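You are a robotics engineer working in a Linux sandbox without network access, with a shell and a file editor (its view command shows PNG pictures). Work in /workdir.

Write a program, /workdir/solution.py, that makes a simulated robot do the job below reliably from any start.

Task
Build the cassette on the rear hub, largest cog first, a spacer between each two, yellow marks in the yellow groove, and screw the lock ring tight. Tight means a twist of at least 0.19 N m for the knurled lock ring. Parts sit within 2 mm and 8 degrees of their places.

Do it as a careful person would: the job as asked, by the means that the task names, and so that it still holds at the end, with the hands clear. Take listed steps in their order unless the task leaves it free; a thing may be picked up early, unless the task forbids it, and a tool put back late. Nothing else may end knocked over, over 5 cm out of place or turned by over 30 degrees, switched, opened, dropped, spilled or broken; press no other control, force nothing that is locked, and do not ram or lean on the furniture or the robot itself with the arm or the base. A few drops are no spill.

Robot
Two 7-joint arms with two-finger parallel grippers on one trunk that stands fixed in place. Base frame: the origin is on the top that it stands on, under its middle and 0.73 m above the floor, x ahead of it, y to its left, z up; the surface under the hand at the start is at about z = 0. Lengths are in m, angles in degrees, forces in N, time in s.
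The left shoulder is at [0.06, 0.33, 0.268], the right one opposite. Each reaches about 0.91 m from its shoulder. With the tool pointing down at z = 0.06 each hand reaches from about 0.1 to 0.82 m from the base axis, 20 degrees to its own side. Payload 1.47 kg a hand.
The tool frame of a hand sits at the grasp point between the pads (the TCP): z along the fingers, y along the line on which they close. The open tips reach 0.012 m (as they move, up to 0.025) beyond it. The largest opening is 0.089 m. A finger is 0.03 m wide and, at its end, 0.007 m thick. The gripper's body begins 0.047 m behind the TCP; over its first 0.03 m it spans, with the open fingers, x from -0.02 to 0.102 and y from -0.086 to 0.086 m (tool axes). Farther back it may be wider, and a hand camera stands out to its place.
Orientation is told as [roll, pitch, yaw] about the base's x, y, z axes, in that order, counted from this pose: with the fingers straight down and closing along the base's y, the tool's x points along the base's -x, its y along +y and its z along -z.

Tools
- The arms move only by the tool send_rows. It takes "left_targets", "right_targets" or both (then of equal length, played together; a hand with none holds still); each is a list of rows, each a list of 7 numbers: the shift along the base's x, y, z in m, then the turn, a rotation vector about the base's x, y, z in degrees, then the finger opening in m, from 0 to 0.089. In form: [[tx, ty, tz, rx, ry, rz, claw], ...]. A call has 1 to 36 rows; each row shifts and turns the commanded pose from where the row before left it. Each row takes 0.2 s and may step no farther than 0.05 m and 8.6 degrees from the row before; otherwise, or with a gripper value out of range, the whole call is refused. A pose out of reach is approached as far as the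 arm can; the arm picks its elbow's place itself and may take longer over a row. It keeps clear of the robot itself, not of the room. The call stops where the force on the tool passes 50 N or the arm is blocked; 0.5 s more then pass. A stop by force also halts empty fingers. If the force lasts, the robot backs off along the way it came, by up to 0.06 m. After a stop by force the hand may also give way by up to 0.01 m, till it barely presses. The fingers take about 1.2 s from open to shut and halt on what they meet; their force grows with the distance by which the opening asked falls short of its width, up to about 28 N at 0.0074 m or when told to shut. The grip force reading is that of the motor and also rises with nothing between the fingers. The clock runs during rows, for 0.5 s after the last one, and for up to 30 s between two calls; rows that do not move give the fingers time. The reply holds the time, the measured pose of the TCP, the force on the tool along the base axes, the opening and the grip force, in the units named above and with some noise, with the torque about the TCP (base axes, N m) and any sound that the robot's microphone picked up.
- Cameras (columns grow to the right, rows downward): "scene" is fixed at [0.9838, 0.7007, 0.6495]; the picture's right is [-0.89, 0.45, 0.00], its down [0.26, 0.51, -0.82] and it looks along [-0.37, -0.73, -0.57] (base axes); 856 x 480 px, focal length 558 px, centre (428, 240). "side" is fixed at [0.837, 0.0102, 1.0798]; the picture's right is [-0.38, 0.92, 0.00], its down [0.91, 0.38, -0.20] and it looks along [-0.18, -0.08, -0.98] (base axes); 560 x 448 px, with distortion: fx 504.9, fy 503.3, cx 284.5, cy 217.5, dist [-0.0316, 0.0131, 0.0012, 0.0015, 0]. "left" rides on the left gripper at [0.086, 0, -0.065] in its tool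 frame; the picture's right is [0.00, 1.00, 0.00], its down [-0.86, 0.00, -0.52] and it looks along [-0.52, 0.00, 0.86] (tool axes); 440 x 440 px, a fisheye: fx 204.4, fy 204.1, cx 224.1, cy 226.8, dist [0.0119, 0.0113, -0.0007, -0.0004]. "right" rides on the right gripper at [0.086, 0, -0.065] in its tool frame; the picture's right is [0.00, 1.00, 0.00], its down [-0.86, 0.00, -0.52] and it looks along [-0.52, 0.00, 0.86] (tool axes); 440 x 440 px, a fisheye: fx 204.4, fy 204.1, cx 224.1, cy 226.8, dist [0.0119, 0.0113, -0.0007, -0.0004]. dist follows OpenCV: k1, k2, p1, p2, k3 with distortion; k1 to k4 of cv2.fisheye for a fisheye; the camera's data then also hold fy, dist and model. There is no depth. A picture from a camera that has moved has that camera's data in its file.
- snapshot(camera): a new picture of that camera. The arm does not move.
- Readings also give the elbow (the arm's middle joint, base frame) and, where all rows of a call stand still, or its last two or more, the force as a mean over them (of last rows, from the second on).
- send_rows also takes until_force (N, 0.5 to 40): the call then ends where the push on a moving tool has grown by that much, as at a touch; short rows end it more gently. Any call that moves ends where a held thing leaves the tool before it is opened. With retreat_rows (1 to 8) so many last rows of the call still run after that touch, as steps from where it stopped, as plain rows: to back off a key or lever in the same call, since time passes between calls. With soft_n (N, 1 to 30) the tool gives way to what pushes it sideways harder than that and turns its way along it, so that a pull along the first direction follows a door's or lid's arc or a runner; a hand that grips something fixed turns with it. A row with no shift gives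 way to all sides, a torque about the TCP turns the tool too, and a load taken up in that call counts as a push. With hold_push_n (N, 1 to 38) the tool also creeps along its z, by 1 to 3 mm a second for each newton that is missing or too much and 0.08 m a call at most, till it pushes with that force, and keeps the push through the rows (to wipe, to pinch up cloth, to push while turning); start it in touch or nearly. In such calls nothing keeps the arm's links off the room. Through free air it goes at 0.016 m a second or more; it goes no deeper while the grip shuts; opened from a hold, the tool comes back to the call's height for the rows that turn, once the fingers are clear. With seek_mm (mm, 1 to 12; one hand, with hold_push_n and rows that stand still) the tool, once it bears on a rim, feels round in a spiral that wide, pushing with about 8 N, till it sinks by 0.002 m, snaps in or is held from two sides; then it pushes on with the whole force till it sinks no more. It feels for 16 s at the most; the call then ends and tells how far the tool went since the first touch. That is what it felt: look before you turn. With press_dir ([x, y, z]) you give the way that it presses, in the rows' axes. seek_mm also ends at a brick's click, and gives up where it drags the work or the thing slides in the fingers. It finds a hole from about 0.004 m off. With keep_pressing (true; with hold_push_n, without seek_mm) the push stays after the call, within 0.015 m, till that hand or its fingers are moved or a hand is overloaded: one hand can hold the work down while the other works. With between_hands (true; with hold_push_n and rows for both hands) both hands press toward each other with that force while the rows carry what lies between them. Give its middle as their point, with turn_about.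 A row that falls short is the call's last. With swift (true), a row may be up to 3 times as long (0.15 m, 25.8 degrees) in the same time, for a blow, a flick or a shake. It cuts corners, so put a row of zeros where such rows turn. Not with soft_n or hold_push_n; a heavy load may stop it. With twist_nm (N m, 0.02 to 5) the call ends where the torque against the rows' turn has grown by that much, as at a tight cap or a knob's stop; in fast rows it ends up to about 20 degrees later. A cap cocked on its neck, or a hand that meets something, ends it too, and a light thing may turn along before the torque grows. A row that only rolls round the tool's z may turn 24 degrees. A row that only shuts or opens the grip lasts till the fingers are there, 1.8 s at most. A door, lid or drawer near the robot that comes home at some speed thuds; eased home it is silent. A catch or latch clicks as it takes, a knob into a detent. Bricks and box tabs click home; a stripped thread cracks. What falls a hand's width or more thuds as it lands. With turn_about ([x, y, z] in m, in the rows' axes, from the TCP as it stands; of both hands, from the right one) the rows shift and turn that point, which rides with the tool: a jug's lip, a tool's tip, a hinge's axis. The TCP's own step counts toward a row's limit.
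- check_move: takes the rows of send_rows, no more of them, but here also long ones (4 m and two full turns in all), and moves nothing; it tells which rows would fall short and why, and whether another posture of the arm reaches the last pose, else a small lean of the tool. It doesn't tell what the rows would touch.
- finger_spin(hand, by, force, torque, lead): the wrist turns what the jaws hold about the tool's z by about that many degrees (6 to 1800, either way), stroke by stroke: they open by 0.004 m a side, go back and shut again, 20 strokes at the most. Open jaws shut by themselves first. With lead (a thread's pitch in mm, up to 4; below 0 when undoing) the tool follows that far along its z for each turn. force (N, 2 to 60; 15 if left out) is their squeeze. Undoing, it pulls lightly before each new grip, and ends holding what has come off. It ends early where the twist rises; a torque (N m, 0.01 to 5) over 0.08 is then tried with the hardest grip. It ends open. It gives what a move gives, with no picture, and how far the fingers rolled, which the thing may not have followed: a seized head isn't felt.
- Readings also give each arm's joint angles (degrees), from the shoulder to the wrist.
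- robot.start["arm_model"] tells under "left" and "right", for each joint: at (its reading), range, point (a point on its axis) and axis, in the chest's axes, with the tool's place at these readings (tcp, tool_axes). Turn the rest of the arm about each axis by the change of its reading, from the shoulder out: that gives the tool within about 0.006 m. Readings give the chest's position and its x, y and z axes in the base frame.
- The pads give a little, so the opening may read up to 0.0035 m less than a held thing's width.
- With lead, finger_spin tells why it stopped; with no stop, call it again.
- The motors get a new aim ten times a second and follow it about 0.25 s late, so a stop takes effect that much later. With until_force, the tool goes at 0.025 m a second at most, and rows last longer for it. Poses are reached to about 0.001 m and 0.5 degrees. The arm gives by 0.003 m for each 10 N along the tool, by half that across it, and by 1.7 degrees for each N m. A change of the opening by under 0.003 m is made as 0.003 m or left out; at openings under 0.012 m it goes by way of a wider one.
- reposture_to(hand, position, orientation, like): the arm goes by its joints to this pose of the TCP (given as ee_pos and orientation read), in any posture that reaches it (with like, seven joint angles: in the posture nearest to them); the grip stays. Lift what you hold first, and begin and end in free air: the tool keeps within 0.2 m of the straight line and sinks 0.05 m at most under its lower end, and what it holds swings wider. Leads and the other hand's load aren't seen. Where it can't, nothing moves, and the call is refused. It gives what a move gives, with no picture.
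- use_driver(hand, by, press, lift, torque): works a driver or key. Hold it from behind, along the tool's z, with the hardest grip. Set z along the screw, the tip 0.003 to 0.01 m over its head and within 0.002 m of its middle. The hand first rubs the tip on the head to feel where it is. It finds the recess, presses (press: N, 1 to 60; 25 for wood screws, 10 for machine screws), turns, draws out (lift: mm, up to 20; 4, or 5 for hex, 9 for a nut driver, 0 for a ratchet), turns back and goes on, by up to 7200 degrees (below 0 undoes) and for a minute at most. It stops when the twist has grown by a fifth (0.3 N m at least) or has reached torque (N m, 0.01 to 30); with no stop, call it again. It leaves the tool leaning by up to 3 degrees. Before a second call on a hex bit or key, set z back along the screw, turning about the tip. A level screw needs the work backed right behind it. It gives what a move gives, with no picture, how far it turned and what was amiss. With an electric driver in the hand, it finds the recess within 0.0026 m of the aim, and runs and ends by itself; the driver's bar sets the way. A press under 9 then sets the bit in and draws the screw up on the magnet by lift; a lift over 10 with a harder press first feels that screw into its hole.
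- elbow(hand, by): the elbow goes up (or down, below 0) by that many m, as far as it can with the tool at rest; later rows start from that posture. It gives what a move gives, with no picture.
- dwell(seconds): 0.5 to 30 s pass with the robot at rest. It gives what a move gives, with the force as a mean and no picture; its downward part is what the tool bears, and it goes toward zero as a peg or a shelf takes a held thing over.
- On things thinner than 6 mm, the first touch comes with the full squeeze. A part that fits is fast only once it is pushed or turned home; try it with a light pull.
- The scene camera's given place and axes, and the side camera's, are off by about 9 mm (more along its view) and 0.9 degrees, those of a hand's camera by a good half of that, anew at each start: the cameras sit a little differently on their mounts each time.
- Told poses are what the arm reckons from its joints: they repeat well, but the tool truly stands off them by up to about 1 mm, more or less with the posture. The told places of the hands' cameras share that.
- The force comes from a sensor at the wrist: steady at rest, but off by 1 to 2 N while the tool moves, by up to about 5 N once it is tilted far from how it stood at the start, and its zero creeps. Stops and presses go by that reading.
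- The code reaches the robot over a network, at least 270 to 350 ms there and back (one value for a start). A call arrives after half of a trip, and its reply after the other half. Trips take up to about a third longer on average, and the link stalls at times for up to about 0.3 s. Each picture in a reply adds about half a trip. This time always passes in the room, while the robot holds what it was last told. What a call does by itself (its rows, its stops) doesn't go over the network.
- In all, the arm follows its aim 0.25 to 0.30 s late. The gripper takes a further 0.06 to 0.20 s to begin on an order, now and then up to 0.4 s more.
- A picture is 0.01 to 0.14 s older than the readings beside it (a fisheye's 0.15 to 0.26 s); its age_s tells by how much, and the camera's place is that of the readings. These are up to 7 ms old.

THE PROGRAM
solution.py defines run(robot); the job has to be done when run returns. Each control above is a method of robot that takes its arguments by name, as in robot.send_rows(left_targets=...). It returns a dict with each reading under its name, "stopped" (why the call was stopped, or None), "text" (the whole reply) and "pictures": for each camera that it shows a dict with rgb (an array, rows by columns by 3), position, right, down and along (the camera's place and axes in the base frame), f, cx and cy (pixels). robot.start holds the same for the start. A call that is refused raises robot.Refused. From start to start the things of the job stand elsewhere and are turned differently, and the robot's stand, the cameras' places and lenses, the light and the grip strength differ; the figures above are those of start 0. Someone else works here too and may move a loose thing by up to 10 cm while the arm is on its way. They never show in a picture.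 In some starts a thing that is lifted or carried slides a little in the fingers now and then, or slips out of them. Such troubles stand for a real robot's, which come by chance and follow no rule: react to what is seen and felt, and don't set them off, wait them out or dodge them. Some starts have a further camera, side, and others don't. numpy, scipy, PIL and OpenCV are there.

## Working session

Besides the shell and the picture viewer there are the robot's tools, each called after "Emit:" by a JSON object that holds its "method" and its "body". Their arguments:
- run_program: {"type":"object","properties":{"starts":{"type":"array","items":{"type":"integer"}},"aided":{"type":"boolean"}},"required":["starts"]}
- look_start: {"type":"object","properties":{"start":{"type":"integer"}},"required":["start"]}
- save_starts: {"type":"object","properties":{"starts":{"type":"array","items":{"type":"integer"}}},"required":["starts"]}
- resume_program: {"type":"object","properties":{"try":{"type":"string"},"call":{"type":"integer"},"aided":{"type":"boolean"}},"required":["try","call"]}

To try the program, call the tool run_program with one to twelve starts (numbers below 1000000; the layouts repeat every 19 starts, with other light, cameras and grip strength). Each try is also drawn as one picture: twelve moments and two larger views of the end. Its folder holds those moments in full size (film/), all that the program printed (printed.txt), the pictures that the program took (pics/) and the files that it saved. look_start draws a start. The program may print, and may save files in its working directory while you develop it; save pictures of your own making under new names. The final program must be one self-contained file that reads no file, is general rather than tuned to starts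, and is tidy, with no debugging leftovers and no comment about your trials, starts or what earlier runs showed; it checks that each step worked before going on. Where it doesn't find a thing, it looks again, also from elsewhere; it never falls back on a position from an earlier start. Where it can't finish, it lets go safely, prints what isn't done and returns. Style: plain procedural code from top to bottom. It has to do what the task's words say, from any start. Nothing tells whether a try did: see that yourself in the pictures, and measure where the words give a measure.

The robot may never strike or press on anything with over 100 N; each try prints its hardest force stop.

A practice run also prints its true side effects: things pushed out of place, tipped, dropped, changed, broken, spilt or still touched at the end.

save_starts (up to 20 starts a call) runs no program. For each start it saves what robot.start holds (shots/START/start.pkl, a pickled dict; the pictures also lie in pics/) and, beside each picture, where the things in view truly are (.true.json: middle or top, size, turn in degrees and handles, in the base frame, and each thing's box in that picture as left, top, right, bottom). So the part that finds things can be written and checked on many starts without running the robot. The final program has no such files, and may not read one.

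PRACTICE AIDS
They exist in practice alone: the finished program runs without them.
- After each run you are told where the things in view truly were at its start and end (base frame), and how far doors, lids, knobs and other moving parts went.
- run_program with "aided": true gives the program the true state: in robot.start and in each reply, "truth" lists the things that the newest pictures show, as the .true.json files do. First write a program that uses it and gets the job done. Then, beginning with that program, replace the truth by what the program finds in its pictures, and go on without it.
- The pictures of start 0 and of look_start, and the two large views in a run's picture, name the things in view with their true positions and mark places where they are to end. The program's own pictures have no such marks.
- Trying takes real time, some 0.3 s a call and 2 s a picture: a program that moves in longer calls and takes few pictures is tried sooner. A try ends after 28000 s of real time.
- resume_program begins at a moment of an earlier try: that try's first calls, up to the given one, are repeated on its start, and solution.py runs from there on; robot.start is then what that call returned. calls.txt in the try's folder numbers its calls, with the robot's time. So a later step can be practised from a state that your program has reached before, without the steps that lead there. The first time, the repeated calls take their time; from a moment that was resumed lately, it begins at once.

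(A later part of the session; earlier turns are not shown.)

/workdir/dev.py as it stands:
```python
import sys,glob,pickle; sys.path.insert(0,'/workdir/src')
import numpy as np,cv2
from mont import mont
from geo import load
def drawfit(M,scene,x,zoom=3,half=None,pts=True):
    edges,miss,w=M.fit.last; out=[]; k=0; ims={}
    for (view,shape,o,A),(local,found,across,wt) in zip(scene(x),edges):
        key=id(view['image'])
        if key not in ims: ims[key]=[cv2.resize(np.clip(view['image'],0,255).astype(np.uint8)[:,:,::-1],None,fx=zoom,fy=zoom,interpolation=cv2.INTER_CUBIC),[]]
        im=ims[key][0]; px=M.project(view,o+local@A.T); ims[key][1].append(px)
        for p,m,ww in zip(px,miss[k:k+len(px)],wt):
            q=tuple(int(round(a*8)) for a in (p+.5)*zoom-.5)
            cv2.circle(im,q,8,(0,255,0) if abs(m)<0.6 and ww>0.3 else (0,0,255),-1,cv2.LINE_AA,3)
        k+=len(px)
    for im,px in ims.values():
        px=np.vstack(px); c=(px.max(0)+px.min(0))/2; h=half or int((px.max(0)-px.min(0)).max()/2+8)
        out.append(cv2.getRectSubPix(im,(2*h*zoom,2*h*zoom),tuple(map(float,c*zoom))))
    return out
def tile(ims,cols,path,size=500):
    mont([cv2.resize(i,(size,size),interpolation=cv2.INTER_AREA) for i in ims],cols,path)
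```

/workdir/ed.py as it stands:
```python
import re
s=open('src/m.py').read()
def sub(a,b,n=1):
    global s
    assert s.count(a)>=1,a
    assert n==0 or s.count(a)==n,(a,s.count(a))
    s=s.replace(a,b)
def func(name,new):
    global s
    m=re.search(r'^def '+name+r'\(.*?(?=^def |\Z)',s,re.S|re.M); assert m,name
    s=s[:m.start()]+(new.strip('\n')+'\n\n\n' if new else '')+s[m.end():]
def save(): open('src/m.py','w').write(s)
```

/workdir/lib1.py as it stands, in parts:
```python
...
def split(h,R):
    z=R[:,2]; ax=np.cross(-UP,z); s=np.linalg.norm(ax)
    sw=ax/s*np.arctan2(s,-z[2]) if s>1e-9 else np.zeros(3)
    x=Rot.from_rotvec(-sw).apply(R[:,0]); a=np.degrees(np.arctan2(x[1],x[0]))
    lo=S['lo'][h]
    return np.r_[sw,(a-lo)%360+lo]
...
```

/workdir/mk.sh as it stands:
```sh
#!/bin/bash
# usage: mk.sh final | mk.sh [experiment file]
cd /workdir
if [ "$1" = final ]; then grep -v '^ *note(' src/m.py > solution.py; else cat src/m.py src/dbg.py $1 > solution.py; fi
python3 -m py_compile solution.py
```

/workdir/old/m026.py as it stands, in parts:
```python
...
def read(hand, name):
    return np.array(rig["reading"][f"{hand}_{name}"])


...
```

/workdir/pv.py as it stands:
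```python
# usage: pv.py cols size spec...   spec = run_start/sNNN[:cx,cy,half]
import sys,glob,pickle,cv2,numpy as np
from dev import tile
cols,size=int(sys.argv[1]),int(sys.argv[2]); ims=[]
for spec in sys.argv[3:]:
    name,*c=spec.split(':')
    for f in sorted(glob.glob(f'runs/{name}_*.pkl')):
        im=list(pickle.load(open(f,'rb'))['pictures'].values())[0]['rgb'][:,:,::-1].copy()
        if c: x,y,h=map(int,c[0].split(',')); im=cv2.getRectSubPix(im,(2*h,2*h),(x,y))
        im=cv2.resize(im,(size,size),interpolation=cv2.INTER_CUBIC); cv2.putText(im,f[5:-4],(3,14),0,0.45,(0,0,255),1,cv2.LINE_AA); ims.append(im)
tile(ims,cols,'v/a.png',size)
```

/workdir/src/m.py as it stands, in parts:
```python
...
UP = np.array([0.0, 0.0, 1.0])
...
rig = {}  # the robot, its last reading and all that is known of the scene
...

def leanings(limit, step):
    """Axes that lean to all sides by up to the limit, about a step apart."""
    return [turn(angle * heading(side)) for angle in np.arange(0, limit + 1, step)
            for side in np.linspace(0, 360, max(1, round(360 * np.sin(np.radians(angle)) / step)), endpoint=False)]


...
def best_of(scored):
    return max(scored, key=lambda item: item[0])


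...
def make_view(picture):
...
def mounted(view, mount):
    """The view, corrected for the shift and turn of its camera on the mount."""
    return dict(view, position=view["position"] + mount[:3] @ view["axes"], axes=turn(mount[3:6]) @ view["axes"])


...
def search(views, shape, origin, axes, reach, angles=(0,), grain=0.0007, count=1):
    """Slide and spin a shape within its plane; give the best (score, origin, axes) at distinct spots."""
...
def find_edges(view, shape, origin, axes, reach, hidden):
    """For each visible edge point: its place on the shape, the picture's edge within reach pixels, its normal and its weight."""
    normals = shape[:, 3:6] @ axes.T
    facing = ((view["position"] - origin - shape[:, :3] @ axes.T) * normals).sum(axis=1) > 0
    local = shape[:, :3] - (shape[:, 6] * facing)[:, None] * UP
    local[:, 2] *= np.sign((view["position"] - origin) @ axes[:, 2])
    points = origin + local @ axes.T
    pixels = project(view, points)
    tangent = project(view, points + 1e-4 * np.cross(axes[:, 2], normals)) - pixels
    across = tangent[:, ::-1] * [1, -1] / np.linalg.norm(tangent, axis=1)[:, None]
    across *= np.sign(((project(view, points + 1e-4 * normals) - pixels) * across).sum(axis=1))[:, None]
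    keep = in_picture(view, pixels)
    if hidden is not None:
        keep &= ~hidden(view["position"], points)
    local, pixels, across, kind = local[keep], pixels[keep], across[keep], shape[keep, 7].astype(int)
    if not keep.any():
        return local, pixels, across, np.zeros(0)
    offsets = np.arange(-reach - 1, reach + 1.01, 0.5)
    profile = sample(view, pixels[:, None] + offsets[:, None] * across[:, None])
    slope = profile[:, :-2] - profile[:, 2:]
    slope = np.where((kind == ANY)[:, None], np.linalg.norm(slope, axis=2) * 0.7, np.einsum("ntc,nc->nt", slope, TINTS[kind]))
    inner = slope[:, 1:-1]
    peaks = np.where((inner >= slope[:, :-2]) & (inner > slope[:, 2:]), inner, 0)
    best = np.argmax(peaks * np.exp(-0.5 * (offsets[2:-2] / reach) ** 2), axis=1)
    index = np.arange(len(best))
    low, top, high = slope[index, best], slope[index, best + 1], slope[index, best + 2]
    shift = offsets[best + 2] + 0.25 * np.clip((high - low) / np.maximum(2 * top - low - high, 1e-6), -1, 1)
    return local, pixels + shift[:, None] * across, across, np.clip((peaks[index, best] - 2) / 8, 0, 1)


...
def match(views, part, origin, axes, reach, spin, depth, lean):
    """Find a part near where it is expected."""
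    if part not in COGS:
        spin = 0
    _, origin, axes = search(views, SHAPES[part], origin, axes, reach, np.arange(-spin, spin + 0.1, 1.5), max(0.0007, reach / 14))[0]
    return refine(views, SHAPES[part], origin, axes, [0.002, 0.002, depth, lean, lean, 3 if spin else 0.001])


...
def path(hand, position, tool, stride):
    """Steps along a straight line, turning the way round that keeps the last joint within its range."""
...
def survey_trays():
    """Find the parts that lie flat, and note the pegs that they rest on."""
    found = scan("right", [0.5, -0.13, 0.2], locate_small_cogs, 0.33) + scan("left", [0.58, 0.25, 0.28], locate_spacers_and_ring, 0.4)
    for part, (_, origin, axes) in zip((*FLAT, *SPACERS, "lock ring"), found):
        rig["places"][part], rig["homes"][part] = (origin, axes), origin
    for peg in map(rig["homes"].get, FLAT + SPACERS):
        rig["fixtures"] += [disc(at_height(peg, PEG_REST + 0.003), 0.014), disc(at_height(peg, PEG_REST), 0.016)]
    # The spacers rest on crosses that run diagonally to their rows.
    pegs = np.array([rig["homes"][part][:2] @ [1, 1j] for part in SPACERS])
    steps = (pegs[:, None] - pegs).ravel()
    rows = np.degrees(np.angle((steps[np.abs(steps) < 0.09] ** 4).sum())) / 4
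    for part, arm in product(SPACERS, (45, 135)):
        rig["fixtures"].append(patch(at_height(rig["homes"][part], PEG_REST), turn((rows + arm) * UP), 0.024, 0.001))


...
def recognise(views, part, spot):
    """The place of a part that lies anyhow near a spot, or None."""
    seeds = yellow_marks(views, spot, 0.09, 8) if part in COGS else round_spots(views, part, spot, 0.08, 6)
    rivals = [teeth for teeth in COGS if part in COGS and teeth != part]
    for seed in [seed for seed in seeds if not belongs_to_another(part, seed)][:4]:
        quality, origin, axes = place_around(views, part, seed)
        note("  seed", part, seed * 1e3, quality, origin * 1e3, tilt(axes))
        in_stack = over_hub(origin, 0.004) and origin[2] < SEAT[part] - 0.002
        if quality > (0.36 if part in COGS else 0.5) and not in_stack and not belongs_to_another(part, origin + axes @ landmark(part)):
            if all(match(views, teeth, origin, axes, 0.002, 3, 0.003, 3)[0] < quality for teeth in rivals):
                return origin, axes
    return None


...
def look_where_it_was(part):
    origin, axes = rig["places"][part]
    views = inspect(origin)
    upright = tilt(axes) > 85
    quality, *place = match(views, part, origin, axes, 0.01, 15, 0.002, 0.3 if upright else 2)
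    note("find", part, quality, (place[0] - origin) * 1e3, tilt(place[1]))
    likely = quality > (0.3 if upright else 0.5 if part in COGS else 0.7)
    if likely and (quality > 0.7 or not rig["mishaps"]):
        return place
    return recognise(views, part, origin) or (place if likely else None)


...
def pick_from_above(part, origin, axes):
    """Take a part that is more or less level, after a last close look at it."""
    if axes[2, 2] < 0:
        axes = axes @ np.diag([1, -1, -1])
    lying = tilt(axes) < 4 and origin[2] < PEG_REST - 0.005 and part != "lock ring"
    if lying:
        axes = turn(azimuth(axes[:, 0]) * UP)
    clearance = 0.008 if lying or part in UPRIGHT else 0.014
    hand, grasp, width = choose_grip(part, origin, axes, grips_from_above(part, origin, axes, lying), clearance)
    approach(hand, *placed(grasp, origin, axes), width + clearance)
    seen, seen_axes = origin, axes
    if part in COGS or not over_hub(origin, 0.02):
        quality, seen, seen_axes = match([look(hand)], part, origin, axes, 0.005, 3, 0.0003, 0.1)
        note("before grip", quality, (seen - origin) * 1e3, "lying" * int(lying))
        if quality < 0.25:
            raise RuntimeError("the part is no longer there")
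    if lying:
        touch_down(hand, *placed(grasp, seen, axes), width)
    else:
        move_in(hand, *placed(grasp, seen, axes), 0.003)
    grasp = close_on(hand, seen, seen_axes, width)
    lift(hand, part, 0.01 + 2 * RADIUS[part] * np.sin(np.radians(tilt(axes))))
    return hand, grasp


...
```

Emit:
{"method": "run_program", "body": {"starts": [58,59,55,47,52,33], "aided": true}}

```text
start 58: the program ran to its end; ended at 1461 s after 629 calls; force stops 0; side effects: none; picture: runs/027_start58/film.png
truly, at the start (base frame, m): rear hub middle [0.583, 0.136, 0.068], turned 84.0 degrees; twenty eight tooth cog middle [0.472, -0.218, 0.067], turned -74.0 degrees; twenty four tooth cog middle [0.522, -0.204, 0.059], turned -74.0 degrees; twenty one tooth cog middle [0.672, -0.161, 0.053], turned -74.0 degrees; eighteen tooth cog middle [0.572, -0.189, 0.047], turned -74.0 degrees; sixteen tooth cog middle [0.622, -0.175, 0.043], turned -74.0 degrees; fourteen tooth cog middle [0.448, -0.09, 0.022], turned 141.0 degrees; thirteen tooth cog middle [0.624, -0.039, 0.022], turned 56.0 degrees; twelve tooth cog middle [0.536, -0.065, 0.022], turned 176.0 degrees; cassette spacer middle [0.668, 0.283, 0.023], turned 86.0 degrees; cassette spacer middle [0.674, 0.363, 0.023], turned 86.0 degrees; cassette spacer middle [0.68, 0.443, 0.023], turned 86.0 degrees; cassette spacer middle [0.589, 0.289, 0.023], turned 86.0 degrees; cassette spacer middle [0.594, 0.369, 0.023], turned 86.0 degrees; cassette spacer middle [0.6, 0.448, 0.023], turned 86.0 degrees; cassette spacer middle [0.509, 0.294, 0.023], turned 86.0 degrees
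truly, at the end (base frame, m): rear hub middle [0.583, 0.136, 0.068], turned 84.0 degrees; twenty eight tooth cog middle [0.582, 0.136, 0.093], turned 83.0 degrees; twenty four tooth cog middle [0.583, 0.136, 0.098], turned 85.0 degrees; twenty one tooth cog middle [0.583, 0.136, 0.103], turned 85.0 degrees; eighteen tooth cog middle [0.582, 0.136, 0.107], turned 85.0 degrees; sixteen tooth cog middle [0.583, 0.136, 0.112], turned 84.0 degrees; fourteen tooth cog middle [0.583, 0.136, 0.116], turned 84.0 degrees; thirteen tooth cog middle [0.582, 0.136, 0.121], turned 85.0 degrees; twelve tooth cog middle [0.583, 0.136, 0.126], turned 84.0 degrees; cassette spacer middle [0.583, 0.136, 0.095], turned -4.0 degrees; cassette spacer middle [0.583, 0.136, 0.109], turned -4.0 degrees; cassette spacer middle [0.583, 0.136, 0.119], turned 88.0 degrees; cassette spacer middle [0.583, 0.136, 0.1], turned 62.0 degrees; cassette spacer middle [0.583, 0.136, 0.114], turned 6.0 degrees; cassette spacer middle [0.582, 0.136, 0.124], turned -92.0 degrees; cassette spacer middle [0.583, 0.136, 0.105], turned -5.0 degrees
Trouble with the spacer 2: dropped at hub.
Trouble with the spacer 7: dropped at hub.
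The lock ring is tight after 1086 degrees: the twist at the wrist rose to the torque asked for

start 59: the program ran to its end; ended at 1438 s after 626 calls; force stops 0; side effects: none; picture: runs/027_start59/film.png
truly, at the start (base frame, m): rear hub middle [0.573, -0.041, 0.068], turned 93.0 degrees; twenty eight tooth cog middle [0.472, -0.31, 0.067], turned -91.0 degrees; twenty four tooth cog middle [0.524, -0.311, 0.059], turned -91.0 degrees; twenty one tooth cog middle [0.68, -0.315, 0.053], turned -91.0 degrees; eighteen tooth cog middle [0.576, -0.312, 0.047], turned -91.0 degrees; sixteen tooth cog middle [0.628, -0.314, 0.043], turned -91.0 degrees; fourteen tooth cog middle [0.487, -0.181, 0.022], turned 124.0 degrees; thirteen tooth cog middle [0.671, -0.184, 0.022], turned 39.0 degrees; twelve tooth cog middle [0.579, -0.182, 0.022], turned 159.0 degrees; cassette spacer middle [0.643, 0.126, 0.023], turned 84.0 degrees; cassette spacer middle [0.651, 0.205, 0.023], turned 84.0 degrees; cassette spacer middle [0.659, 0.285, 0.023], turned 84.0 degrees; cassette spacer middle [0.564, 0.134, 0.023], turned 84.0 degrees; cassette spacer middle [0.572, 0.213, 0.023], turned 84.0 degrees; cassette spacer middle [0.58, 0.293, 0.023], turned 84.0 degrees; cassette spacer middle [0.484, 0.142, 0.023], turned 84.0 degrees
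truly, at the end (base frame, m): rear hub middle [0.573, -0.041, 0.068], turned 93.0 degrees; twenty eight tooth cog middle [0.573, -0.041, 0.093], turned 93.0 degrees; twenty four tooth cog middle [0.573, -0.041, 0.098], turned 94.0 degrees; twenty one tooth cog middle [0.573, -0.041, 0.103], turned 93.0 degrees; eighteen tooth cog middle [0.573, -0.041, 0.107], turned 92.0 degrees; sixteen tooth cog middle [0.573, -0.041, 0.112], turned 93.0 degrees; fourteen tooth cog middle [0.573, -0.041, 0.116], turned 93.0 degrees; thirteen tooth cog middle [0.573, -0.041, 0.121], turned 92.0 degrees; twelve tooth cog middle [0.573, -0.041, 0.126], turned 92.0 degrees; cassette spacer middle [0.573, -0.041, 0.095], turned 5.0 degrees; cassette spacer middle [0.573, -0.041, 0.109], turned 6.0 degrees; cassette spacer middle [0.573, -0.041, 0.119], turned 5.0 degrees; cassette spacer middle [0.573, -0.041, 0.1], turned 37.0 degrees; cassette spacer middle [0.573, -0.041, 0.114], turned 48.0 degrees; cassette spacer middle [0.573, -0.041, 0.124], turned 12.0 degrees; cassette spacer middle [0.573, -0.041, 0.105], turned 91.0 degrees
Trouble with the spacer 2: dropped at hub.
Trouble with the spacer 3: dropped at hub.
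Trouble with the spacer 5: dropped at hub.
Trouble with the spacer 7: dropped at hub.
The lock ring is tight after 1071 degrees: the twist at the wrist rose to the torque asked for

start 55: the program ran to its end; ended at 1402 s after 603 calls; force stops 0; side effects: none; picture: runs/027_start55/film.png
truly, at the start (base frame, m): rear hub middle [0.595, 0.083, 0.068], turned 85.0 degrees; twenty eight tooth cog middle [0.473, -0.199, 0.067], turned -100.0 degrees; twenty four tooth cog middle [0.525, -0.208, 0.059], turned -100.0 degrees; twenty one tooth cog middle [0.678, -0.236, 0.053], turned -100.0 degrees; eighteen tooth cog middle [0.576, -0.218, 0.047], turned -100.0 degrees; sixteen tooth cog middle [0.627, -0.227, 0.043], turned -100.0 degrees; fourteen tooth cog middle [0.508, -0.073, 0.022], turned 115.0 degrees; thirteen tooth cog middle [0.69, -0.106, 0.022], turned 30.0 degrees; twelve tooth cog middle [0.599, -0.09, 0.022], turned 150.0 degrees; cassette spacer middle [0.652, 0.224, 0.023], turned 82.0 degrees; cassette spacer middle [0.663, 0.303, 0.023], turned 82.0 degrees; cassette spacer middle [0.674, 0.383, 0.023], turned 82.0 degrees; cassette spacer middle [0.573, 0.235, 0.023], turned 82.0 degrees; cassette spacer middle [0.584, 0.314, 0.023], turned 82.0 degrees; cassette spacer middle [0.595, 0.394, 0.023], turned 82.0 degrees; cassette spacer middle [0.494, 0.246, 0.023], turned 82.0 degrees
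truly, at the end (base frame, m): rear hub middle [0.595, 0.083, 0.068], turned 85.0 degrees; twenty eight tooth cog middle [0.595, 0.083, 0.093], turned 87.0 degrees; twenty four tooth cog middle [0.595, 0.083, 0.098], turned 86.0 degrees; twenty one tooth cog middle [0.595, 0.083, 0.103], turned 86.0 degrees; eighteen tooth cog middle [0.595, 0.083, 0.107], turned 86.0 degrees; sixteen tooth cog middle [0.595, 0.083, 0.112], turned -94.0 degrees; fourteen tooth cog middle [0.595, 0.083, 0.116], turned 85.0 degrees; thirteen tooth cog middle [0.595, 0.083, 0.121], turned 86.0 degrees; twelve tooth cog middle [0.595, 0.083, 0.126], turned 85.0 degrees; cassette spacer middle [0.595, 0.083, 0.095], turned -23.0 degrees; cassette spacer middle [0.595, 0.083, 0.109], turned 3.0 degrees; cassette spacer middle [0.595, 0.083, 0.119], turned 22.0 degrees; cassette spacer middle [0.595, 0.083, 0.1], turned -11.0 degrees; cassette spacer middle [0.595, 0.083, 0.114], turned -13.0 degrees; cassette spacer middle [0.595, 0.083, 0.124], turned 3.0 degrees; cassette spacer middle [0.595, 0.083, 0.105], turned 4.0 degrees
Trouble with the spacer 1: dropped at hub.
Trouble with the spacer 5: dropped at hub.
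Trouble with the spacer 6: dropped at hub.
The lock ring is tight after 1071 degrees: the twist at the wrist rose to the torque asked for

start 47: the program ran to its end; ended at 1422 s after 642 calls; force stops 0; side effects: none; picture: runs/027_start47/film.png
truly, at the start (base frame, m): rear hub middle [0.598, 0.083, 0.068], turned 64.0 degrees; twenty eight tooth cog middle [0.489, -0.219, 0.067], turned -94.0 degrees; twenty four tooth cog middle [0.541, -0.223, 0.059], turned -94.0 degrees; twenty one tooth cog middle [0.697, -0.234, 0.053], turned -94.0 degrees; eighteen tooth cog middle [0.593, -0.226, 0.047], turned -94.0 degrees; sixteen tooth cog middle [0.645, -0.23, 0.043], turned -94.0 degrees; fourteen tooth cog middle [0.51, -0.09, 0.022], turned 121.0 degrees; thirteen tooth cog middle [0.694, -0.103, 0.022], turned 36.0 degrees; twelve tooth cog middle [0.602, -0.097, 0.022], turned 156.0 degrees; cassette spacer middle [0.68, 0.22, 0.023], turned 90.0 degrees; cassette spacer middle [0.68, 0.3, 0.023], turned 90.0 degrees; cassette spacer middle [0.68, 0.38, 0.023], turned 90.0 degrees; cassette spacer middle [0.6, 0.22, 0.023], turned 90.0 degrees; cassette spacer middle [0.6, 0.3, 0.023], turned 90.0 degrees; cassette spacer middle [0.6, 0.38, 0.023], turned 90.0 degrees; cassette spacer middle [0.52, 0.22, 0.023], turned 90.0 degrees
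truly, at the end (base frame, m): rear hub middle [0.532, 0.081, 0.068], turned 63.0 degrees; twenty eight tooth cog middle [0.532, 0.082, 0.093], turned 63.0 degrees; twenty four tooth cog middle [0.532, 0.081, 0.098], turned 63.0 degrees; twenty one tooth cog middle [0.532, 0.081, 0.103], turned 63.0 degrees; eighteen tooth cog middle [0.532, 0.081, 0.107], turned 63.0 degrees; sixteen tooth cog middle [0.531, 0.081, 0.112], turned 64.0 degrees; fourteen tooth cog middle [0.532, 0.082, 0.116], turned 64.0 degrees; thirteen tooth cog middle [0.531, 0.081, 0.121], turned 64.0 degrees; twelve tooth cog middle [0.532, 0.081, 0.126], turned 64.0 degrees; cassette spacer middle [0.532, 0.081, 0.105], turned -1.0 degrees; cassette spacer middle [0.532, 0.082, 0.114], turned -28.0 degrees; cassette spacer middle [0.532, 0.082, 0.124], turned 90.0 degrees; cassette spacer middle [0.532, 0.081, 0.1], turned 0.0 degrees; cassette spacer middle [0.532, 0.081, 0.109], turned 112.0 degrees; cassette spacer middle [0.531, 0.081, 0.119], turned -39.0 degrees; cassette spacer middle [0.532, 0.081, 0.095], turned -90.0 degrees
Trouble with the spacer 4: dropped at hub.
Trouble with the spacer 5: dropped at hub.
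Trouble with the spacer 6: dropped at hub.
The lock ring is tight after 1062 degrees: the twist at the wrist rose to the torque asked for

start 52: the program ran to its end; ended at 1373 s after 603 calls; force stops 0; side effects: none; picture: runs/027_start52/film.png
truly, at the start (base frame, m): rear hub middle [0.591, 0.093, 0.068], turned 81.0 degrees; twenty eight tooth cog middle [0.477, -0.236, 0.067], turned -95.0 degrees; twenty four tooth cog middle [0.529, -0.24, 0.059], turned -95.0 degrees; twenty one tooth cog middle [0.684, -0.253, 0.053], turned -95.0 degrees; eighteen tooth cog middle [0.581, -0.244, 0.047], turned -95.0 degrees; sixteen tooth cog middle [0.633, -0.248, 0.043], turned -95.0 degrees; fourteen tooth cog middle [0.499, -0.107, 0.022], turned 120.0 degrees; thirteen tooth cog middle [0.683, -0.122, 0.022], turned 35.0 degrees; twelve tooth cog middle [0.591, -0.115, 0.022], turned 155.0 degrees; cassette spacer middle [0.678, 0.272, 0.023], turned 101.0 degrees; cassette spacer middle [0.662, 0.35, 0.023], turned 101.0 degrees; cassette spacer middle [0.647, 0.429, 0.023], turned 101.0 degrees; cassette spacer middle [0.599, 0.256, 0.023], turned 101.0 degrees; cassette spacer middle [0.584, 0.335, 0.023], turned 101.0 degrees; cassette spacer middle [0.568, 0.413, 0.023], turned 101.0 degrees; cassette spacer middle [0.521, 0.241, 0.023], turned 101.0 degrees
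truly, at the end (base frame, m): rear hub middle [0.591, 0.093, 0.068], turned 81.0 degrees; twenty eight tooth cog middle [0.591, 0.092, 0.093], turned 81.0 degrees; twenty four tooth cog middle [0.591, 0.093, 0.098], turned 81.0 degrees; twenty one tooth cog middle [0.591, 0.093, 0.103], turned 81.0 degrees; eighteen tooth cog middle [0.591, 0.092, 0.107], turned 80.0 degrees; sixteen tooth cog middle [0.591, 0.093, 0.112], turned 81.0 degrees; fourteen tooth cog middle [0.591, 0.092, 0.116], turned 80.0 degrees; thirteen tooth cog middle [0.592, 0.093, 0.121], turned 80.0 degrees; twelve tooth cog middle [0.592, 0.093, 0.126], turned 81.0 degrees; cassette spacer middle [0.592, 0.092, 0.105], turned 92.0 degrees; cassette spacer middle [0.591, 0.093, 0.114], turned 154.0 degrees; cassette spacer middle [0.591, 0.093, 0.124], turned 78.0 degrees; cassette spacer middle [0.592, 0.093, 0.1], turned 3.0 degrees; cassette spacer middle [0.591, 0.092, 0.109], turned 57.0 degrees; cassette spacer middle [0.591, 0.093, 0.119], turned 91.0 degrees; cassette spacer middle [0.591, 0.092, 0.095], turned 1.0 degrees
Trouble with the spacer 3: dropped at hub.
Trouble with the spacer 4: dropped at hub.
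Trouble with the spacer 5: dropped at hub.
Trouble with the spacer 6: dropped at hub.
The lock ring is tight after 1073 degrees: the twist at the wrist rose to the torque asked for

start 33: the program ran to its end; ended at 1533 s after 650 calls; force stops 0; side effects: none; picture: runs/027_start33/film.png
truly, at the start (base frame, m): rear hub middle [0.591, 0.093, 0.068], turned 81.0 degrees; twenty eight tooth cog middle [0.477, -0.236, 0.067], turned -95.0 degrees; twenty four tooth cog middle [0.529, -0.24, 0.059], turned -95.0 degrees; twenty one tooth cog middle [0.684, -0.252, 0.053], turned -95.0 degrees; eighteen tooth cog middle [0.581, -0.244, 0.047], turned -95.0 degrees; sixteen tooth cog middle [0.633, -0.248, 0.043], turned -95.0 degrees; fourteen tooth cog middle [0.499, -0.107, 0.022], turned 120.0 degrees; thirteen tooth cog middle [0.683, -0.122, 0.022], turned 35.0 degrees; twelve tooth cog middle [0.591, -0.115, 0.022], turned 155.0 degrees; cassette spacer middle [0.678, 0.272, 0.023], turned 101.0 degrees; cassette spacer middle [0.662, 0.35, 0.023], turned 101.0 degrees; cassette spacer middle [0.646, 0.429, 0.023], turned 101.0 degrees; cassette spacer middle [0.599, 0.256, 0.023], turned 101.0 degrees; cassette spacer middle [0.584, 0.335, 0.023], turned 101.0 degrees; cassette spacer middle [0.568, 0.413, 0.023], turned 101.0 degrees; cassette spacer middle [0.521, 0.241, 0.023], turned 101.0 degrees
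truly, at the end (base frame, m): rear hub middle [0.591, 0.093, 0.068], turned 81.0 degrees; twenty eight tooth cog middle [0.591, 0.093, 0.093], turned 81.0 degrees; twenty four tooth cog middle [0.591, 0.093, 0.098], turned 82.0 degrees; twenty one tooth cog middle [0.591, 0.093, 0.103], turned 81.0 degrees; eighteen tooth cog middle [0.591, 0.093, 0.107], turned 80.0 degrees; sixteen tooth cog middle [0.591, 0.093, 0.112], turned 80.0 degrees; fourteen tooth cog middle [0.591, 0.093, 0.116], turned 80.0 degrees; thirteen tooth cog middle [0.591, 0.093, 0.121], turned 81.0 degrees; twelve tooth cog middle [0.591, 0.093, 0.126], turned 81.0 degrees; cassette spacer middle [0.591, 0.092, 0.105], turned 84.0 degrees; cassette spacer middle [0.591, 0.093, 0.114], turned 17.0 degrees; cassette spacer middle [0.592, 0.093, 0.124], turned 90.0 degrees; cassette spacer middle [0.591, 0.093, 0.1], turned 2.0 degrees; cassette spacer middle [0.591, 0.093, 0.109], turned -2.0 degrees; cassette spacer middle [0.591, 0.093, 0.119], turned 81.0 degrees; cassette spacer middle [0.591, 0.093, 0.095], turned -24.0 degrees
Trouble with the spacer 1: dropped at hub.
Trouble with the spacer 4: the part slipped out of the left hand.
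Trouble with the 16-tooth cog: it is not in its place.
Trouble with the spacer 5: dropped at hub.
Trouble with the lock ring: the fingers did not get the part.
The lock ring is tight after 1083 degrees: the twist at the wrist rose to the torque asked for
```

```bash
cd /workdir && grep -n -A32 'seated spacer 4' runs/027_start55/log.txt | cut -c1-170; echo; grep -n -B16 -A22 'MISHAP 16' runs/027_start33/log.txt | cut -c1-170; echo;  grep -n -B8 -A22 'MISHAP lock' runs/027_start33/log.txt | cut -c1-170
```

```text
139:[730s c332 p66] seated spacer 4 1.00 1.00
140-[740s c338 p68] find 16 0.297 [-0.22 -2.21 -5.8 ] 89.03
141-[740s c338 p68]   seed 16 [ 624.16 -227.02   63.  ] 0.505 [ 624.45 -225.66   43.22] 88.68
142-[740s c338 p68] grip right 1.92 -100.92 4.00 2.00
143-[754s c339 p68] elbow 0.522 [ 27.4  21.7 -22.4  96.7  13.4  62.9 101.5]
144-[762s c341 p68] moved in -0.21 False
145-[763s c342 p68] closed right 0.002 [ 0.2 -0.3  0. ]
146-[766s c343 p68] weight 0.3
147-[768s c344 p68] weight 0.3
148-[779s c348 p69] shown 0.739 [-0.64  0.77 -0.  ] -0.797
149-[787s c351 p69] moved in -0.768 False
150-[789s c352 p69] closed left 0.002 [ 1.4 -1.  -0.5]
151-[808s c360 p70] hub 0.931 [ 0.78 -0.91 -0.  ]
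152-[808s c360 p70] over 0.683 [ 0.54 -1.48  0.88] [-0.02 -0.02  0.45]
153-[816s c363 p70] lower 120.00 120.79 False [ 0.2 -1.   1.3]
154-[817s c364 p70] lower 119.00 120.21 False [-0.3 -0.7  3.4]
155-[834s c372 p71] hub 1.00 [ 0.12 -0.29 -0.  ]
156-[834s c372 p71] seated 16 0.709 [-0.1   0.51  1.62] 0.215 0.231
157-[847s c379 p73] find spacer 5 0.972 [ 0.13 -0.31  0.28] 0.602
158-[847s c379 p73] grip left -0.36 -10.00 0.602 41.60
159-[850s c380 p73] elbow 0.543 [ 11.5  12.3 -11.  108.4   3.4  59.4 -11. ]
160-[856s c382 p74] before grip 0.84 [-0.24 -0.29  0.04] 
161-[860s c383 p74] moved in -0.652 False
162-[863s c384 p74] closed left 0.0416 [-0.1 -0.3  0.6]
163-[865s c385 p74] weight -0.2
164-[867s c386 p74] weight 0.2
165-[872s c389 p75] hub 0.966 [ 0.06  0.83 -0.  ]
166-[872s c389 p75] in hand 0.888 [0.24 1.52 0.24] [ 0.21 -0.63  0.  ]
167-[872s c389 p75] release 5.26 118.06
168-[878s c393 p75] INJECT at hub [3.15 2.82 0.  ]
169-[878s c393 p75] MISHAP spacer 5 dropped at hub
170-[892s c401 p77] seated spacer 5 0.125 0.592
171-[902s c407 p80] hub 0.983 [-0.28  0.18 -0.  ]

163-[826s c382 p76] find 16 0.336 [0.33 2.22 7.77] 89.09
164-[826s c382 p76] grip right 2.00 85.56 3.82e-05 2.00
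165-[829s c383 p76] elbow 0.519 [  2.3  22.4   7.3  94.2  -3.4  63.  -75.1]
166-[836s c385 p76] moved in -0.0491 False
167-[838s c386 p76] closed right 0.0019 [-0.4 -0.3  0.3]
168-[840s c387 p76] weight 0.2
169-[842s c388 p76] weight 0.1
170-[853s c392 p77] shown 0.893 [-6.17  1.27 -0.  ] -2.83
171-[862s c395 p77] moved in 0.0289 False
172-[864s c396 p77] closed left 0.0016 [ 1.3 -0.5 -0.2]
173-[885s c404 p78] hub 0.897 [ 0.01 -0.31 -0.  ]
174-[885s c404 p78] over 0.712 [-1.42 -1.18  0.98] [ 0.05  0.01 -0.16]
175-[892s c407 p78] lower 120.00 120.75 False [-0.5 -0.6 -0.1]
176-[893s c408 p78] lower 119.00 119.50 False [-0.1 -0.4  1.4]
177-[910s c416 p79] hub 1.00 [-0.55 -0.27 -0.  ]
178-[910s c416 p79] seated 16 0.655 [-0.09  0.25  4.22] 4.66 0.012
179:[910s c416 p79] MISHAP 16 it is not in its place
180-[920s c420 p80] hub 1.00 [-0.56  0.68 -0.  ]
181-[920s c420 p80] seated 16 0.644 [-0.02  0.15  5.09] 5.99 0.108
182-[924s c424 p82] find 16 0.244 [ 6.36 -3.17  0.25] 2.64
183-[924s c424 p82]   seed 16 [607.15  92.28 123.  ] 0.351 [590.2   93.71 119.07] 15.40
184-[924s c424 p82]   seed 16 [644.15 103.28  78.  ] 0.24 [627.09 117.76  80.11] 10.42
185-[924s c424 p82]   seed 16 [544.15 118.28  42.  ] 0.235 [536.62 126.63  53.52] 65.24
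186-[924s c424 p82]   seed 16 [666.15 105.28  57.  ] 0.199 [648.32 114.5   57.93] 2.56
187-[960s c428 p84]   seed 16 [607.15  92.28 123.  ] 0.393 [590.18  93.77 118.47] 14.42
188-[973s c430 p85] hub 1.00 [-0.72 -0.48 -0.  ]
189-[981s c432 p85] press -0.86 -0.84
190-[981s c432 p85] pressed -0.84 [-0.1 -0.2  0.3]
191-[985s c435 p86] hub 1.00 [-0.53  0.46 -0.  ]
192-[985s c435 p86] seated 16 0.656 [0.22 0.24 1.05] 0.154 0.169
193-[990s c439 p88] find spacer 5 0.966 [-0.77  1.75 -0.58] 0.364
194-[990s c439 p88] grip left -0.643 -70.00 0.364 41.60
195-[993s c440 p88] elbow 0.504 [-11.1  27.6  11.8  86.8  -6.3  65.8 -68.1]
196-[1000s c442 p89] before grip 0.957 [-0.72 -0.06  0.01] 
197-[1004s c443 p89] moved in -1.04 False
198-[1006s c444 p89] closed left 0.0416 [-0.3 -0.2  0.2]
199-[1008s c445 p89] weight 0.1
200-[1011s c446 p89] weight 0.2
201-[1014s c449 p90] hub 1.00 [-0.42  1.23 -0.  ]

289-[1348s c608 p125] hub 1.00 [-0.49 -0.25 -0.  ]
290-[1348s c608 p125] seated 12 0.895 [ 0.12 -0.28  0.49] 0.332 -0.027
291-[1358s c614 p127] find lock ring 0.796 [-0.9   1.17  1.15] 0.108
292-[1358s c614 p127] grip left 1.27 -40.00 0.108 39.40
293-[1361s c615 p127] elbow 0.564 [  4.6  -3.8  -8.2 127.7  -1.1  55.8 -43. ]
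294-[1367s c617 p128] before grip 0.784 [-0.34  0.26 -0.  ] 
295-[1371s c618 p128] moved in 0.0222 False
296-[1373s c619 p128] closed left 0 [-0.3 -0.2  0. ]
297:[1375s c620 p128] MISHAP lock ring the fingers did not get the part
298-[1388s c628 p130] find lock ring 0.0981 [ 7.82 -4.45  0.02] 0.116
299-[1388s c628 p130]   seed lock ring [523.   336.37  14.  ] 0.824 [522.55 336.89  13.72] 0.979
300-[1388s c628 p130] grip left 0.41 -120.01 0.979 39.40
301-[1394s c629 p130] elbow 0.56 [   7.3    1.4   -8.6  121.7    1.3   57.3 -122.2]
302-[1400s c631 p131] before grip 0.792 [0.1  0.82 0.03] 
303-[1404s c632 p131] moved in 0.312 False
304-[1406s c633 p131] closed left 0.04 [-0.3  0.1 -0.1]
305-[1408s c634 p131] weight 0.6
306-[1411s c635 p131] weight 0.5
307-[1414s c638 p132] hub 1.00 [-0.16  0.97 -0.  ]
308-[1414s c638 p132] in hand 0.687 [-0.5   0.17 -0.16] [-0.68 -1.62 -0.01]
309-[1414s c638 p132] release -1.42 126.00
310-[1422s c641 p132] ring set 135.72 True [-0.1 -0.2 -0.2]
311-[1440s c642 p132] spin 240.00 [  0.81  -1.24 156.9 ] [ 0.6  0.2 29.9] 
312-[1484s c644 p132] spin 720.00 [  0.91  -0.24 154.4 ] [  0.2   0.2 149.7] 
313-[1527s c646 p132] spin 1083.00 [  0.41  -0.44 154.4 ] [ -0.2   0.3 139.1] the twist at the wrist rose to the torque asked for
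314-[1533s c650 p132] real 3145.38
```

```bash
cd /workdir && cat > t.py <<'EOF'
import glob,re,numpy as np
np.set_printoptions(precision=2,suppress=True,linewidth=200)
rows=[]
for d in sorted(glob.glob('runs/02[5-7]_*')):
    L=open(d+'/log.txt').read().split('\n'); seen=set()
    for i,l in enumerate(L):
        m=re.search(r'p(\d+)\] find (28|24|21|18|16) (\S+) \[(.*?)\] (\S+)',l)
        if m and m[2] not in seen:
            seen.add(m[2]); sh=next((x for x in L[i:i+14] if ' shown ' in x),None)
            s=np.array(re.search(r'\[([^\[\]]*)\] \S+$',sh)[1].split(),float) if sh else np.zeros(3)
            rows.append((int(m[2]),float(m[3]),np.linalg.norm(np.array(m[4].split(),float)),np.linalg.norm(s),d[5:],m[1]))
for t in (28,24,21,18,16):
    r=[x for x in rows if x[0]==t]
    print(t,len(r),'q',np.percentile([x[1] for x in r],[0,10,50,90]),'shift',np.percentile([x[2] for x in r],[50,90,100]),'slid',np.percentile([x[3] for x in r],[50,90,100]))
for x in rows:
    if x[1]<0.45 or x[2]>3: print(x)
EOF
python3 t.py; python3 pv.py 4 440 027_start55/s067 027_start55/s068 027_start33/s075 027_start33/s076
```

```text
28 24 q [0.4  0.52 0.61 0.67] shift [1.54 2.24 3.93] slid [ 1.14  2.17 10.44]
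24 22 q [0.4  0.43 0.57 0.64] shift [1.24 2.17 2.86] slid [1.36 2.66 5.93]
21 20 q [0.38 0.41 0.57 0.62] shift [1.61 3.62 7.09] slid [ 1.41  2.72 13.54]
18 16 q [0.4  0.45 0.54 0.59] shift [1.03 1.93 5.6 ] slid [ 1.58  7.01 14.61]
16 15 q [0.3  0.36 0.51 0.58] shift [1.44 7.24 8.09] slid [1.26 6.31 6.62]
(28, 0.429, np.float64(1.5306861206661542), np.float64(1.0825894882179485), '025_start56', '23')
(24, 0.425, np.float64(0.9426558226627575), np.float64(1.5102979838429236), '025_start56', '33')
(21, 0.414, np.float64(7.093567508665862), np.float64(6.206971886516), '025_start59', '48')
(18, 0.395, np.float64(5.595587547344782), np.float64(14.611865041807633), '025_start59', '61')
(16, 0.41, np.float64(6.782307866795786), np.float64(6.6159277505123955), '025_start59', '71')
(21, 0.408, np.float64(4.514532090925925), np.float64(2.2273302404448247), '025_start60', '41')
(28, 0.617, np.float64(3.6014719213121738), np.float64(2.1729703173306345), '026_start49', '23')
(28, 0.623, np.float64(3.9346410255574775), np.float64(0.9815294188153506), '026_start54', '18')
(28, 0.403, np.float64(1.2049896265113653), np.float64(0.6519202405202649), '026_start56', '18')
(24, 0.404, np.float64(2.8641578168809065), np.float64(1.8948878594787608), '026_start56', '30')
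(21, 0.384, np.float64(1.2342609124492274), np.float64(0.6300793600809346), '026_start56', '47')
(18, 0.43, np.float64(0.9323625904121207), np.float64(1.8420097719610502), '026_start56', '58')
(16, 0.403, np.float64(2.2130070040557936), np.float64(1.2521980673998823), '026_start56', '69')
(16, 0.336, np.float64(8.087657262767753), np.float64(6.299349172732053), '027_start33', '76')
(21, 0.422, np.float64(3.52120717936335), np.float64(1.4045995870709915), '027_start52', '40')
(24, 0.402, np.float64(0.26495282598983544), np.float64(1.4310835055998654), '027_start55', '35')
(16, 0.297, np.float64(6.210676291677099), np.float64(1.0012492197250393), '027_start55', '68')
(16, 0.408, np.float64(7.548847594169589), np.float64(6.320482576512651), '027_start59', '68')
```

View /workdir/v/a.png

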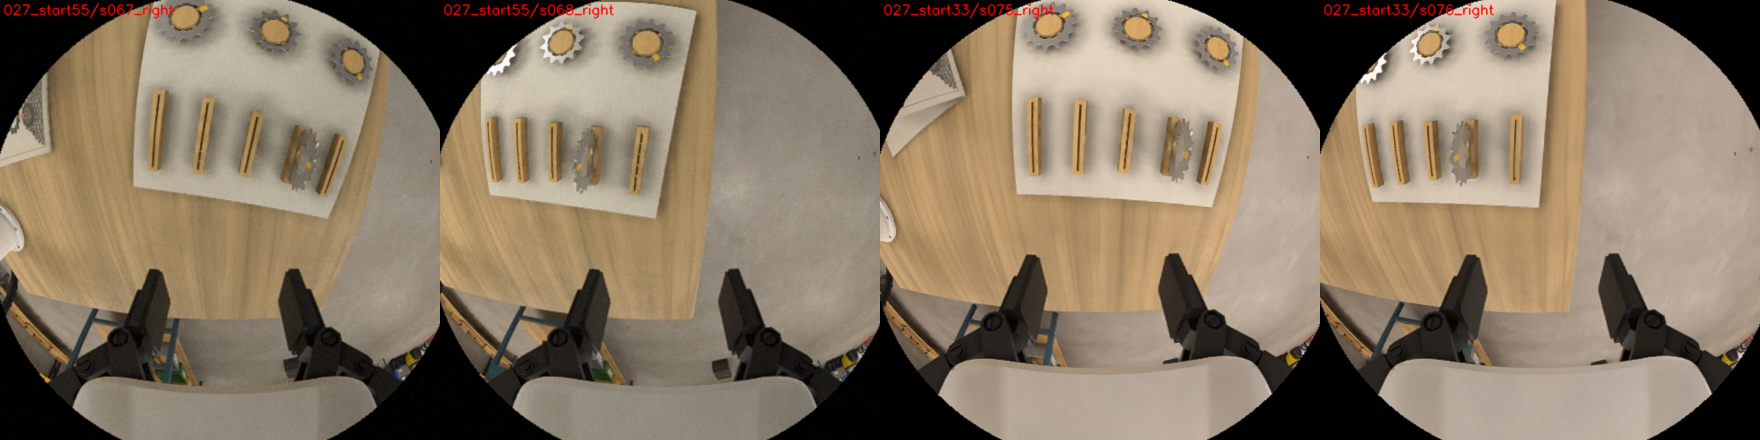

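```bash
cd /workdir && cat > t.py <<'EOF'
import sys,glob,re,pickle,time
sys.path.insert(0,'src')
from m import *
np.set_printoptions(precision=2,suppress=True,linewidth=200)
def load(d,n):
    f=glob.glob(f'{d}/s{n:03d}_*.pkl')[0]; r=pickle.load(open(f,'rb')); h=f.split('_')[-1][:-4]
    v=make_view(r['pictures'][h]); v['position']+=r['rig']['offset'][h]
    return mounted(v,r['rig']['mount'][h]), r
NAME={28:'twenty eight',24:'twenty four',21:'twenty one',18:'eighteen',16:'sixteen'}
out=[]
for d in sorted(glob.glob('runs/02[5-7]_*')):
    L=open(d+'/log.txt').read().split('\n'); seen=set()
    for i,l in enumerate(L):
        m=re.search(r'p(\d+)\] find (28|24|21|18|16) (\S+) \[(.*?)\] (\S+)',l)
        if m and m[2] not in seen:
            seen.add(m[2]); k=int(m[1]); part=int(m[2])
            (v1,r),(v2,_)=load(d,k-1),load(d,k); views=[v1,v2]
            o,a=r['rig']['places'][part]
            t=[x for x in r['truth'] if x['name'].startswith(NAME[part])]
            if not t: continue
            t=np.array(t[0]['centre'])
            A=match(views,part,o,a,0.01,15,0.002,0.3)
            t0=time.time()
            B=best_of(match(views,part,o+dp*a[:,2],a,0.01,15,0.002,0.3) for dp in (0,-0.0015,0.0015,-0.003,0.003))
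            e=lambda X:np.linalg.norm(a.T@(X[1]-t)*[1,1,0])*1e3
            out.append((A[0],e(A),B[0],e(B),abs(a[:,2]@(B[1]-t))*1e3,abs(a[:,2]@(o-t))*1e3))
            if e(A)>2.5 or e(B)>2.5 or B[0]<0.42: print(d[5:],part,np.array(out[-1]),round(time.time()-t0,2))
print(np.percentile(out,[0,10,50,90,100],axis=0))
EOF
timeout 560 python3 t.py
```

```text
025_start59 21 [0.41 6.04 0.61 0.88 0.51 1.63] 0.18
025_start59 18 [0.39 5.56 0.57 0.82 0.6  1.08] 0.15
025_start59 16 [0.41 5.82 0.59 1.17 0.6  1.46] 0.12
025_start60 21 [0.41 3.98 0.5  1.48 1.63 0.76] 0.2
026_start56 28 [0.4  1.19 0.4  1.19 0.68 1.4 ] 0.24
026_start56 24 [0.4  0.84 0.4  0.85 0.92 1.67] 0.21
026_start56 21 [0.38 0.64 0.39 0.36 0.52 0.  ] 0.18
026_start56 16 [0.4  0.96 0.41 0.83 0.62 0.73] 0.12
027_start33 16 [0.34 6.03 0.51 0.67 0.46 1.31] 0.14
027_start55 16 [0.3  6.16 0.48 0.92 1.68 0.18] 0.14
027_start59 16 [0.41 6.08 0.6  0.86 0.42 1.6 ] 0.12
[[0.3  0.09 0.39 0.14 0.01 0.  ]
 [0.41 0.35 0.5  0.35 0.16 0.12]
 [0.57 0.96 0.58 0.89 0.6  0.68]
 [0.64 1.78 0.64 1.53 1.07 1.65]
 [0.68 6.16 0.68 2.18 1.68 3.3 ]]
```

```bash
cd /workdir && cat > tmp.py <<'EOF'
from ed import *
sub('''    quality, *place = match(views, part, origin, axes, 0.01, 15, 0.002, 0.3 if upright else 2)
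''','''    quality, *place = best_of(match(views, part, origin + depth * axes[:, 2], axes, 0.01, 15, 0.002, 0.3 if upright else 2)
                              for depth in (0, -0.0015, 0.0015, -0.003, 0.003))
''')
sub('''                return origin, axes
    return None
''','''                return origin, facing(axes, rig["places"][part][1][:, 2])
    return None
''')
sub('''    """The place of a part that lies anyhow near a spot, or None."""''','''    """The place of a part that lies anyhow near a spot, or None; it is taken to face the way that it did before."""''')
sub('''def leanings(''','''def facing(axes, direction):
    """The axes of a flat part, turned over about their x if need be so that their z points this way."""
    return axes if axes[:, 2] @ direction >= 0 else axes * [1, -1, -1]


def leanings(''')
sub('''    if axes[2, 2] < 0:
        axes = axes @ np.diag([1, -1, -1])
''','''    axes = facing(axes, UP)
''')
sub('''    normals = shape[:, 3:6] @ axes.T
    facing = (''','''    normals = shape[:, 3:6] @ axes.T
    wall_seen = (''')
sub('(shape[:, 6] * facing)','(shape[:, 6] * wall_seen)')
sub('Find the parts that lie flat, and note the pegs that they rest on.','Find the parts that lie flat, and with them the pegs that they rest on.')
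save()
EOF
python3 tmp.py; python3 pv.py 4 440 027_start55/s071:224,110,90 027_start33/s086:224,110,90 027_start55/s069 027_start33/s077
```

```text
(no output)
```

View /workdir/v/a.png

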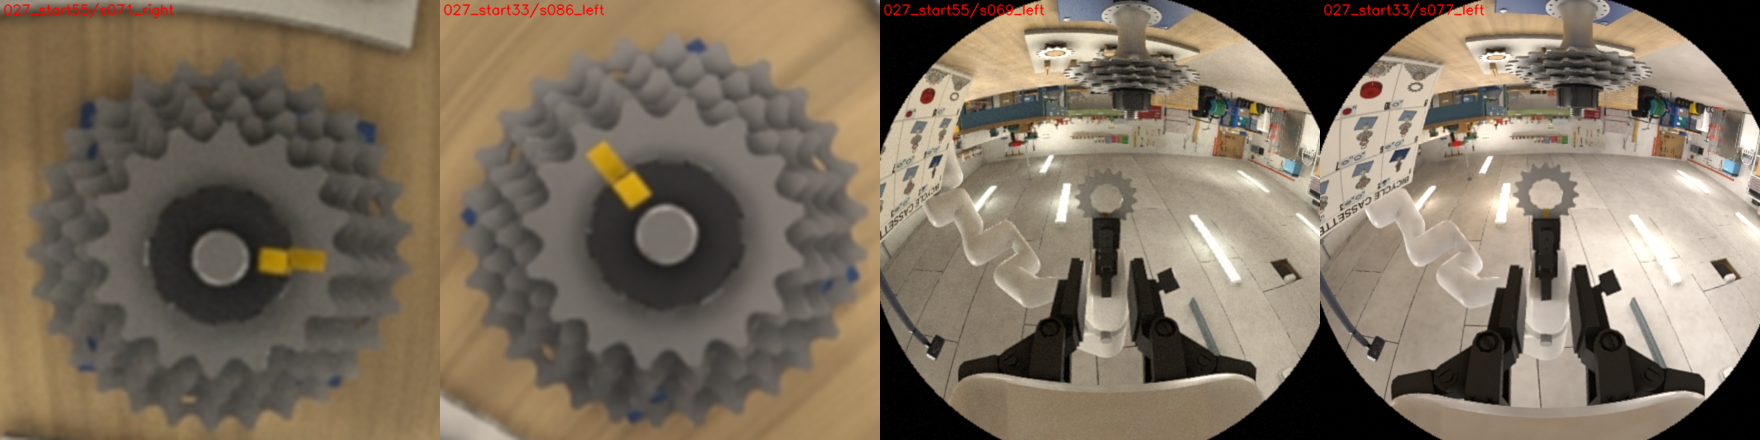

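```bash
cd /workdir && ./mk.sh final && python3 names.py solution.py | head -2 && grep -c 'note(' solution.py; grep -n 'truth\|open(\|pickle' solution.py; cp solution.py old/final1.py; md5sum solution.py
```

```text
undefined set()
unused {'run'}
0
cc5c0260fb90985b884b73d9a9311a4e  solution.py
```

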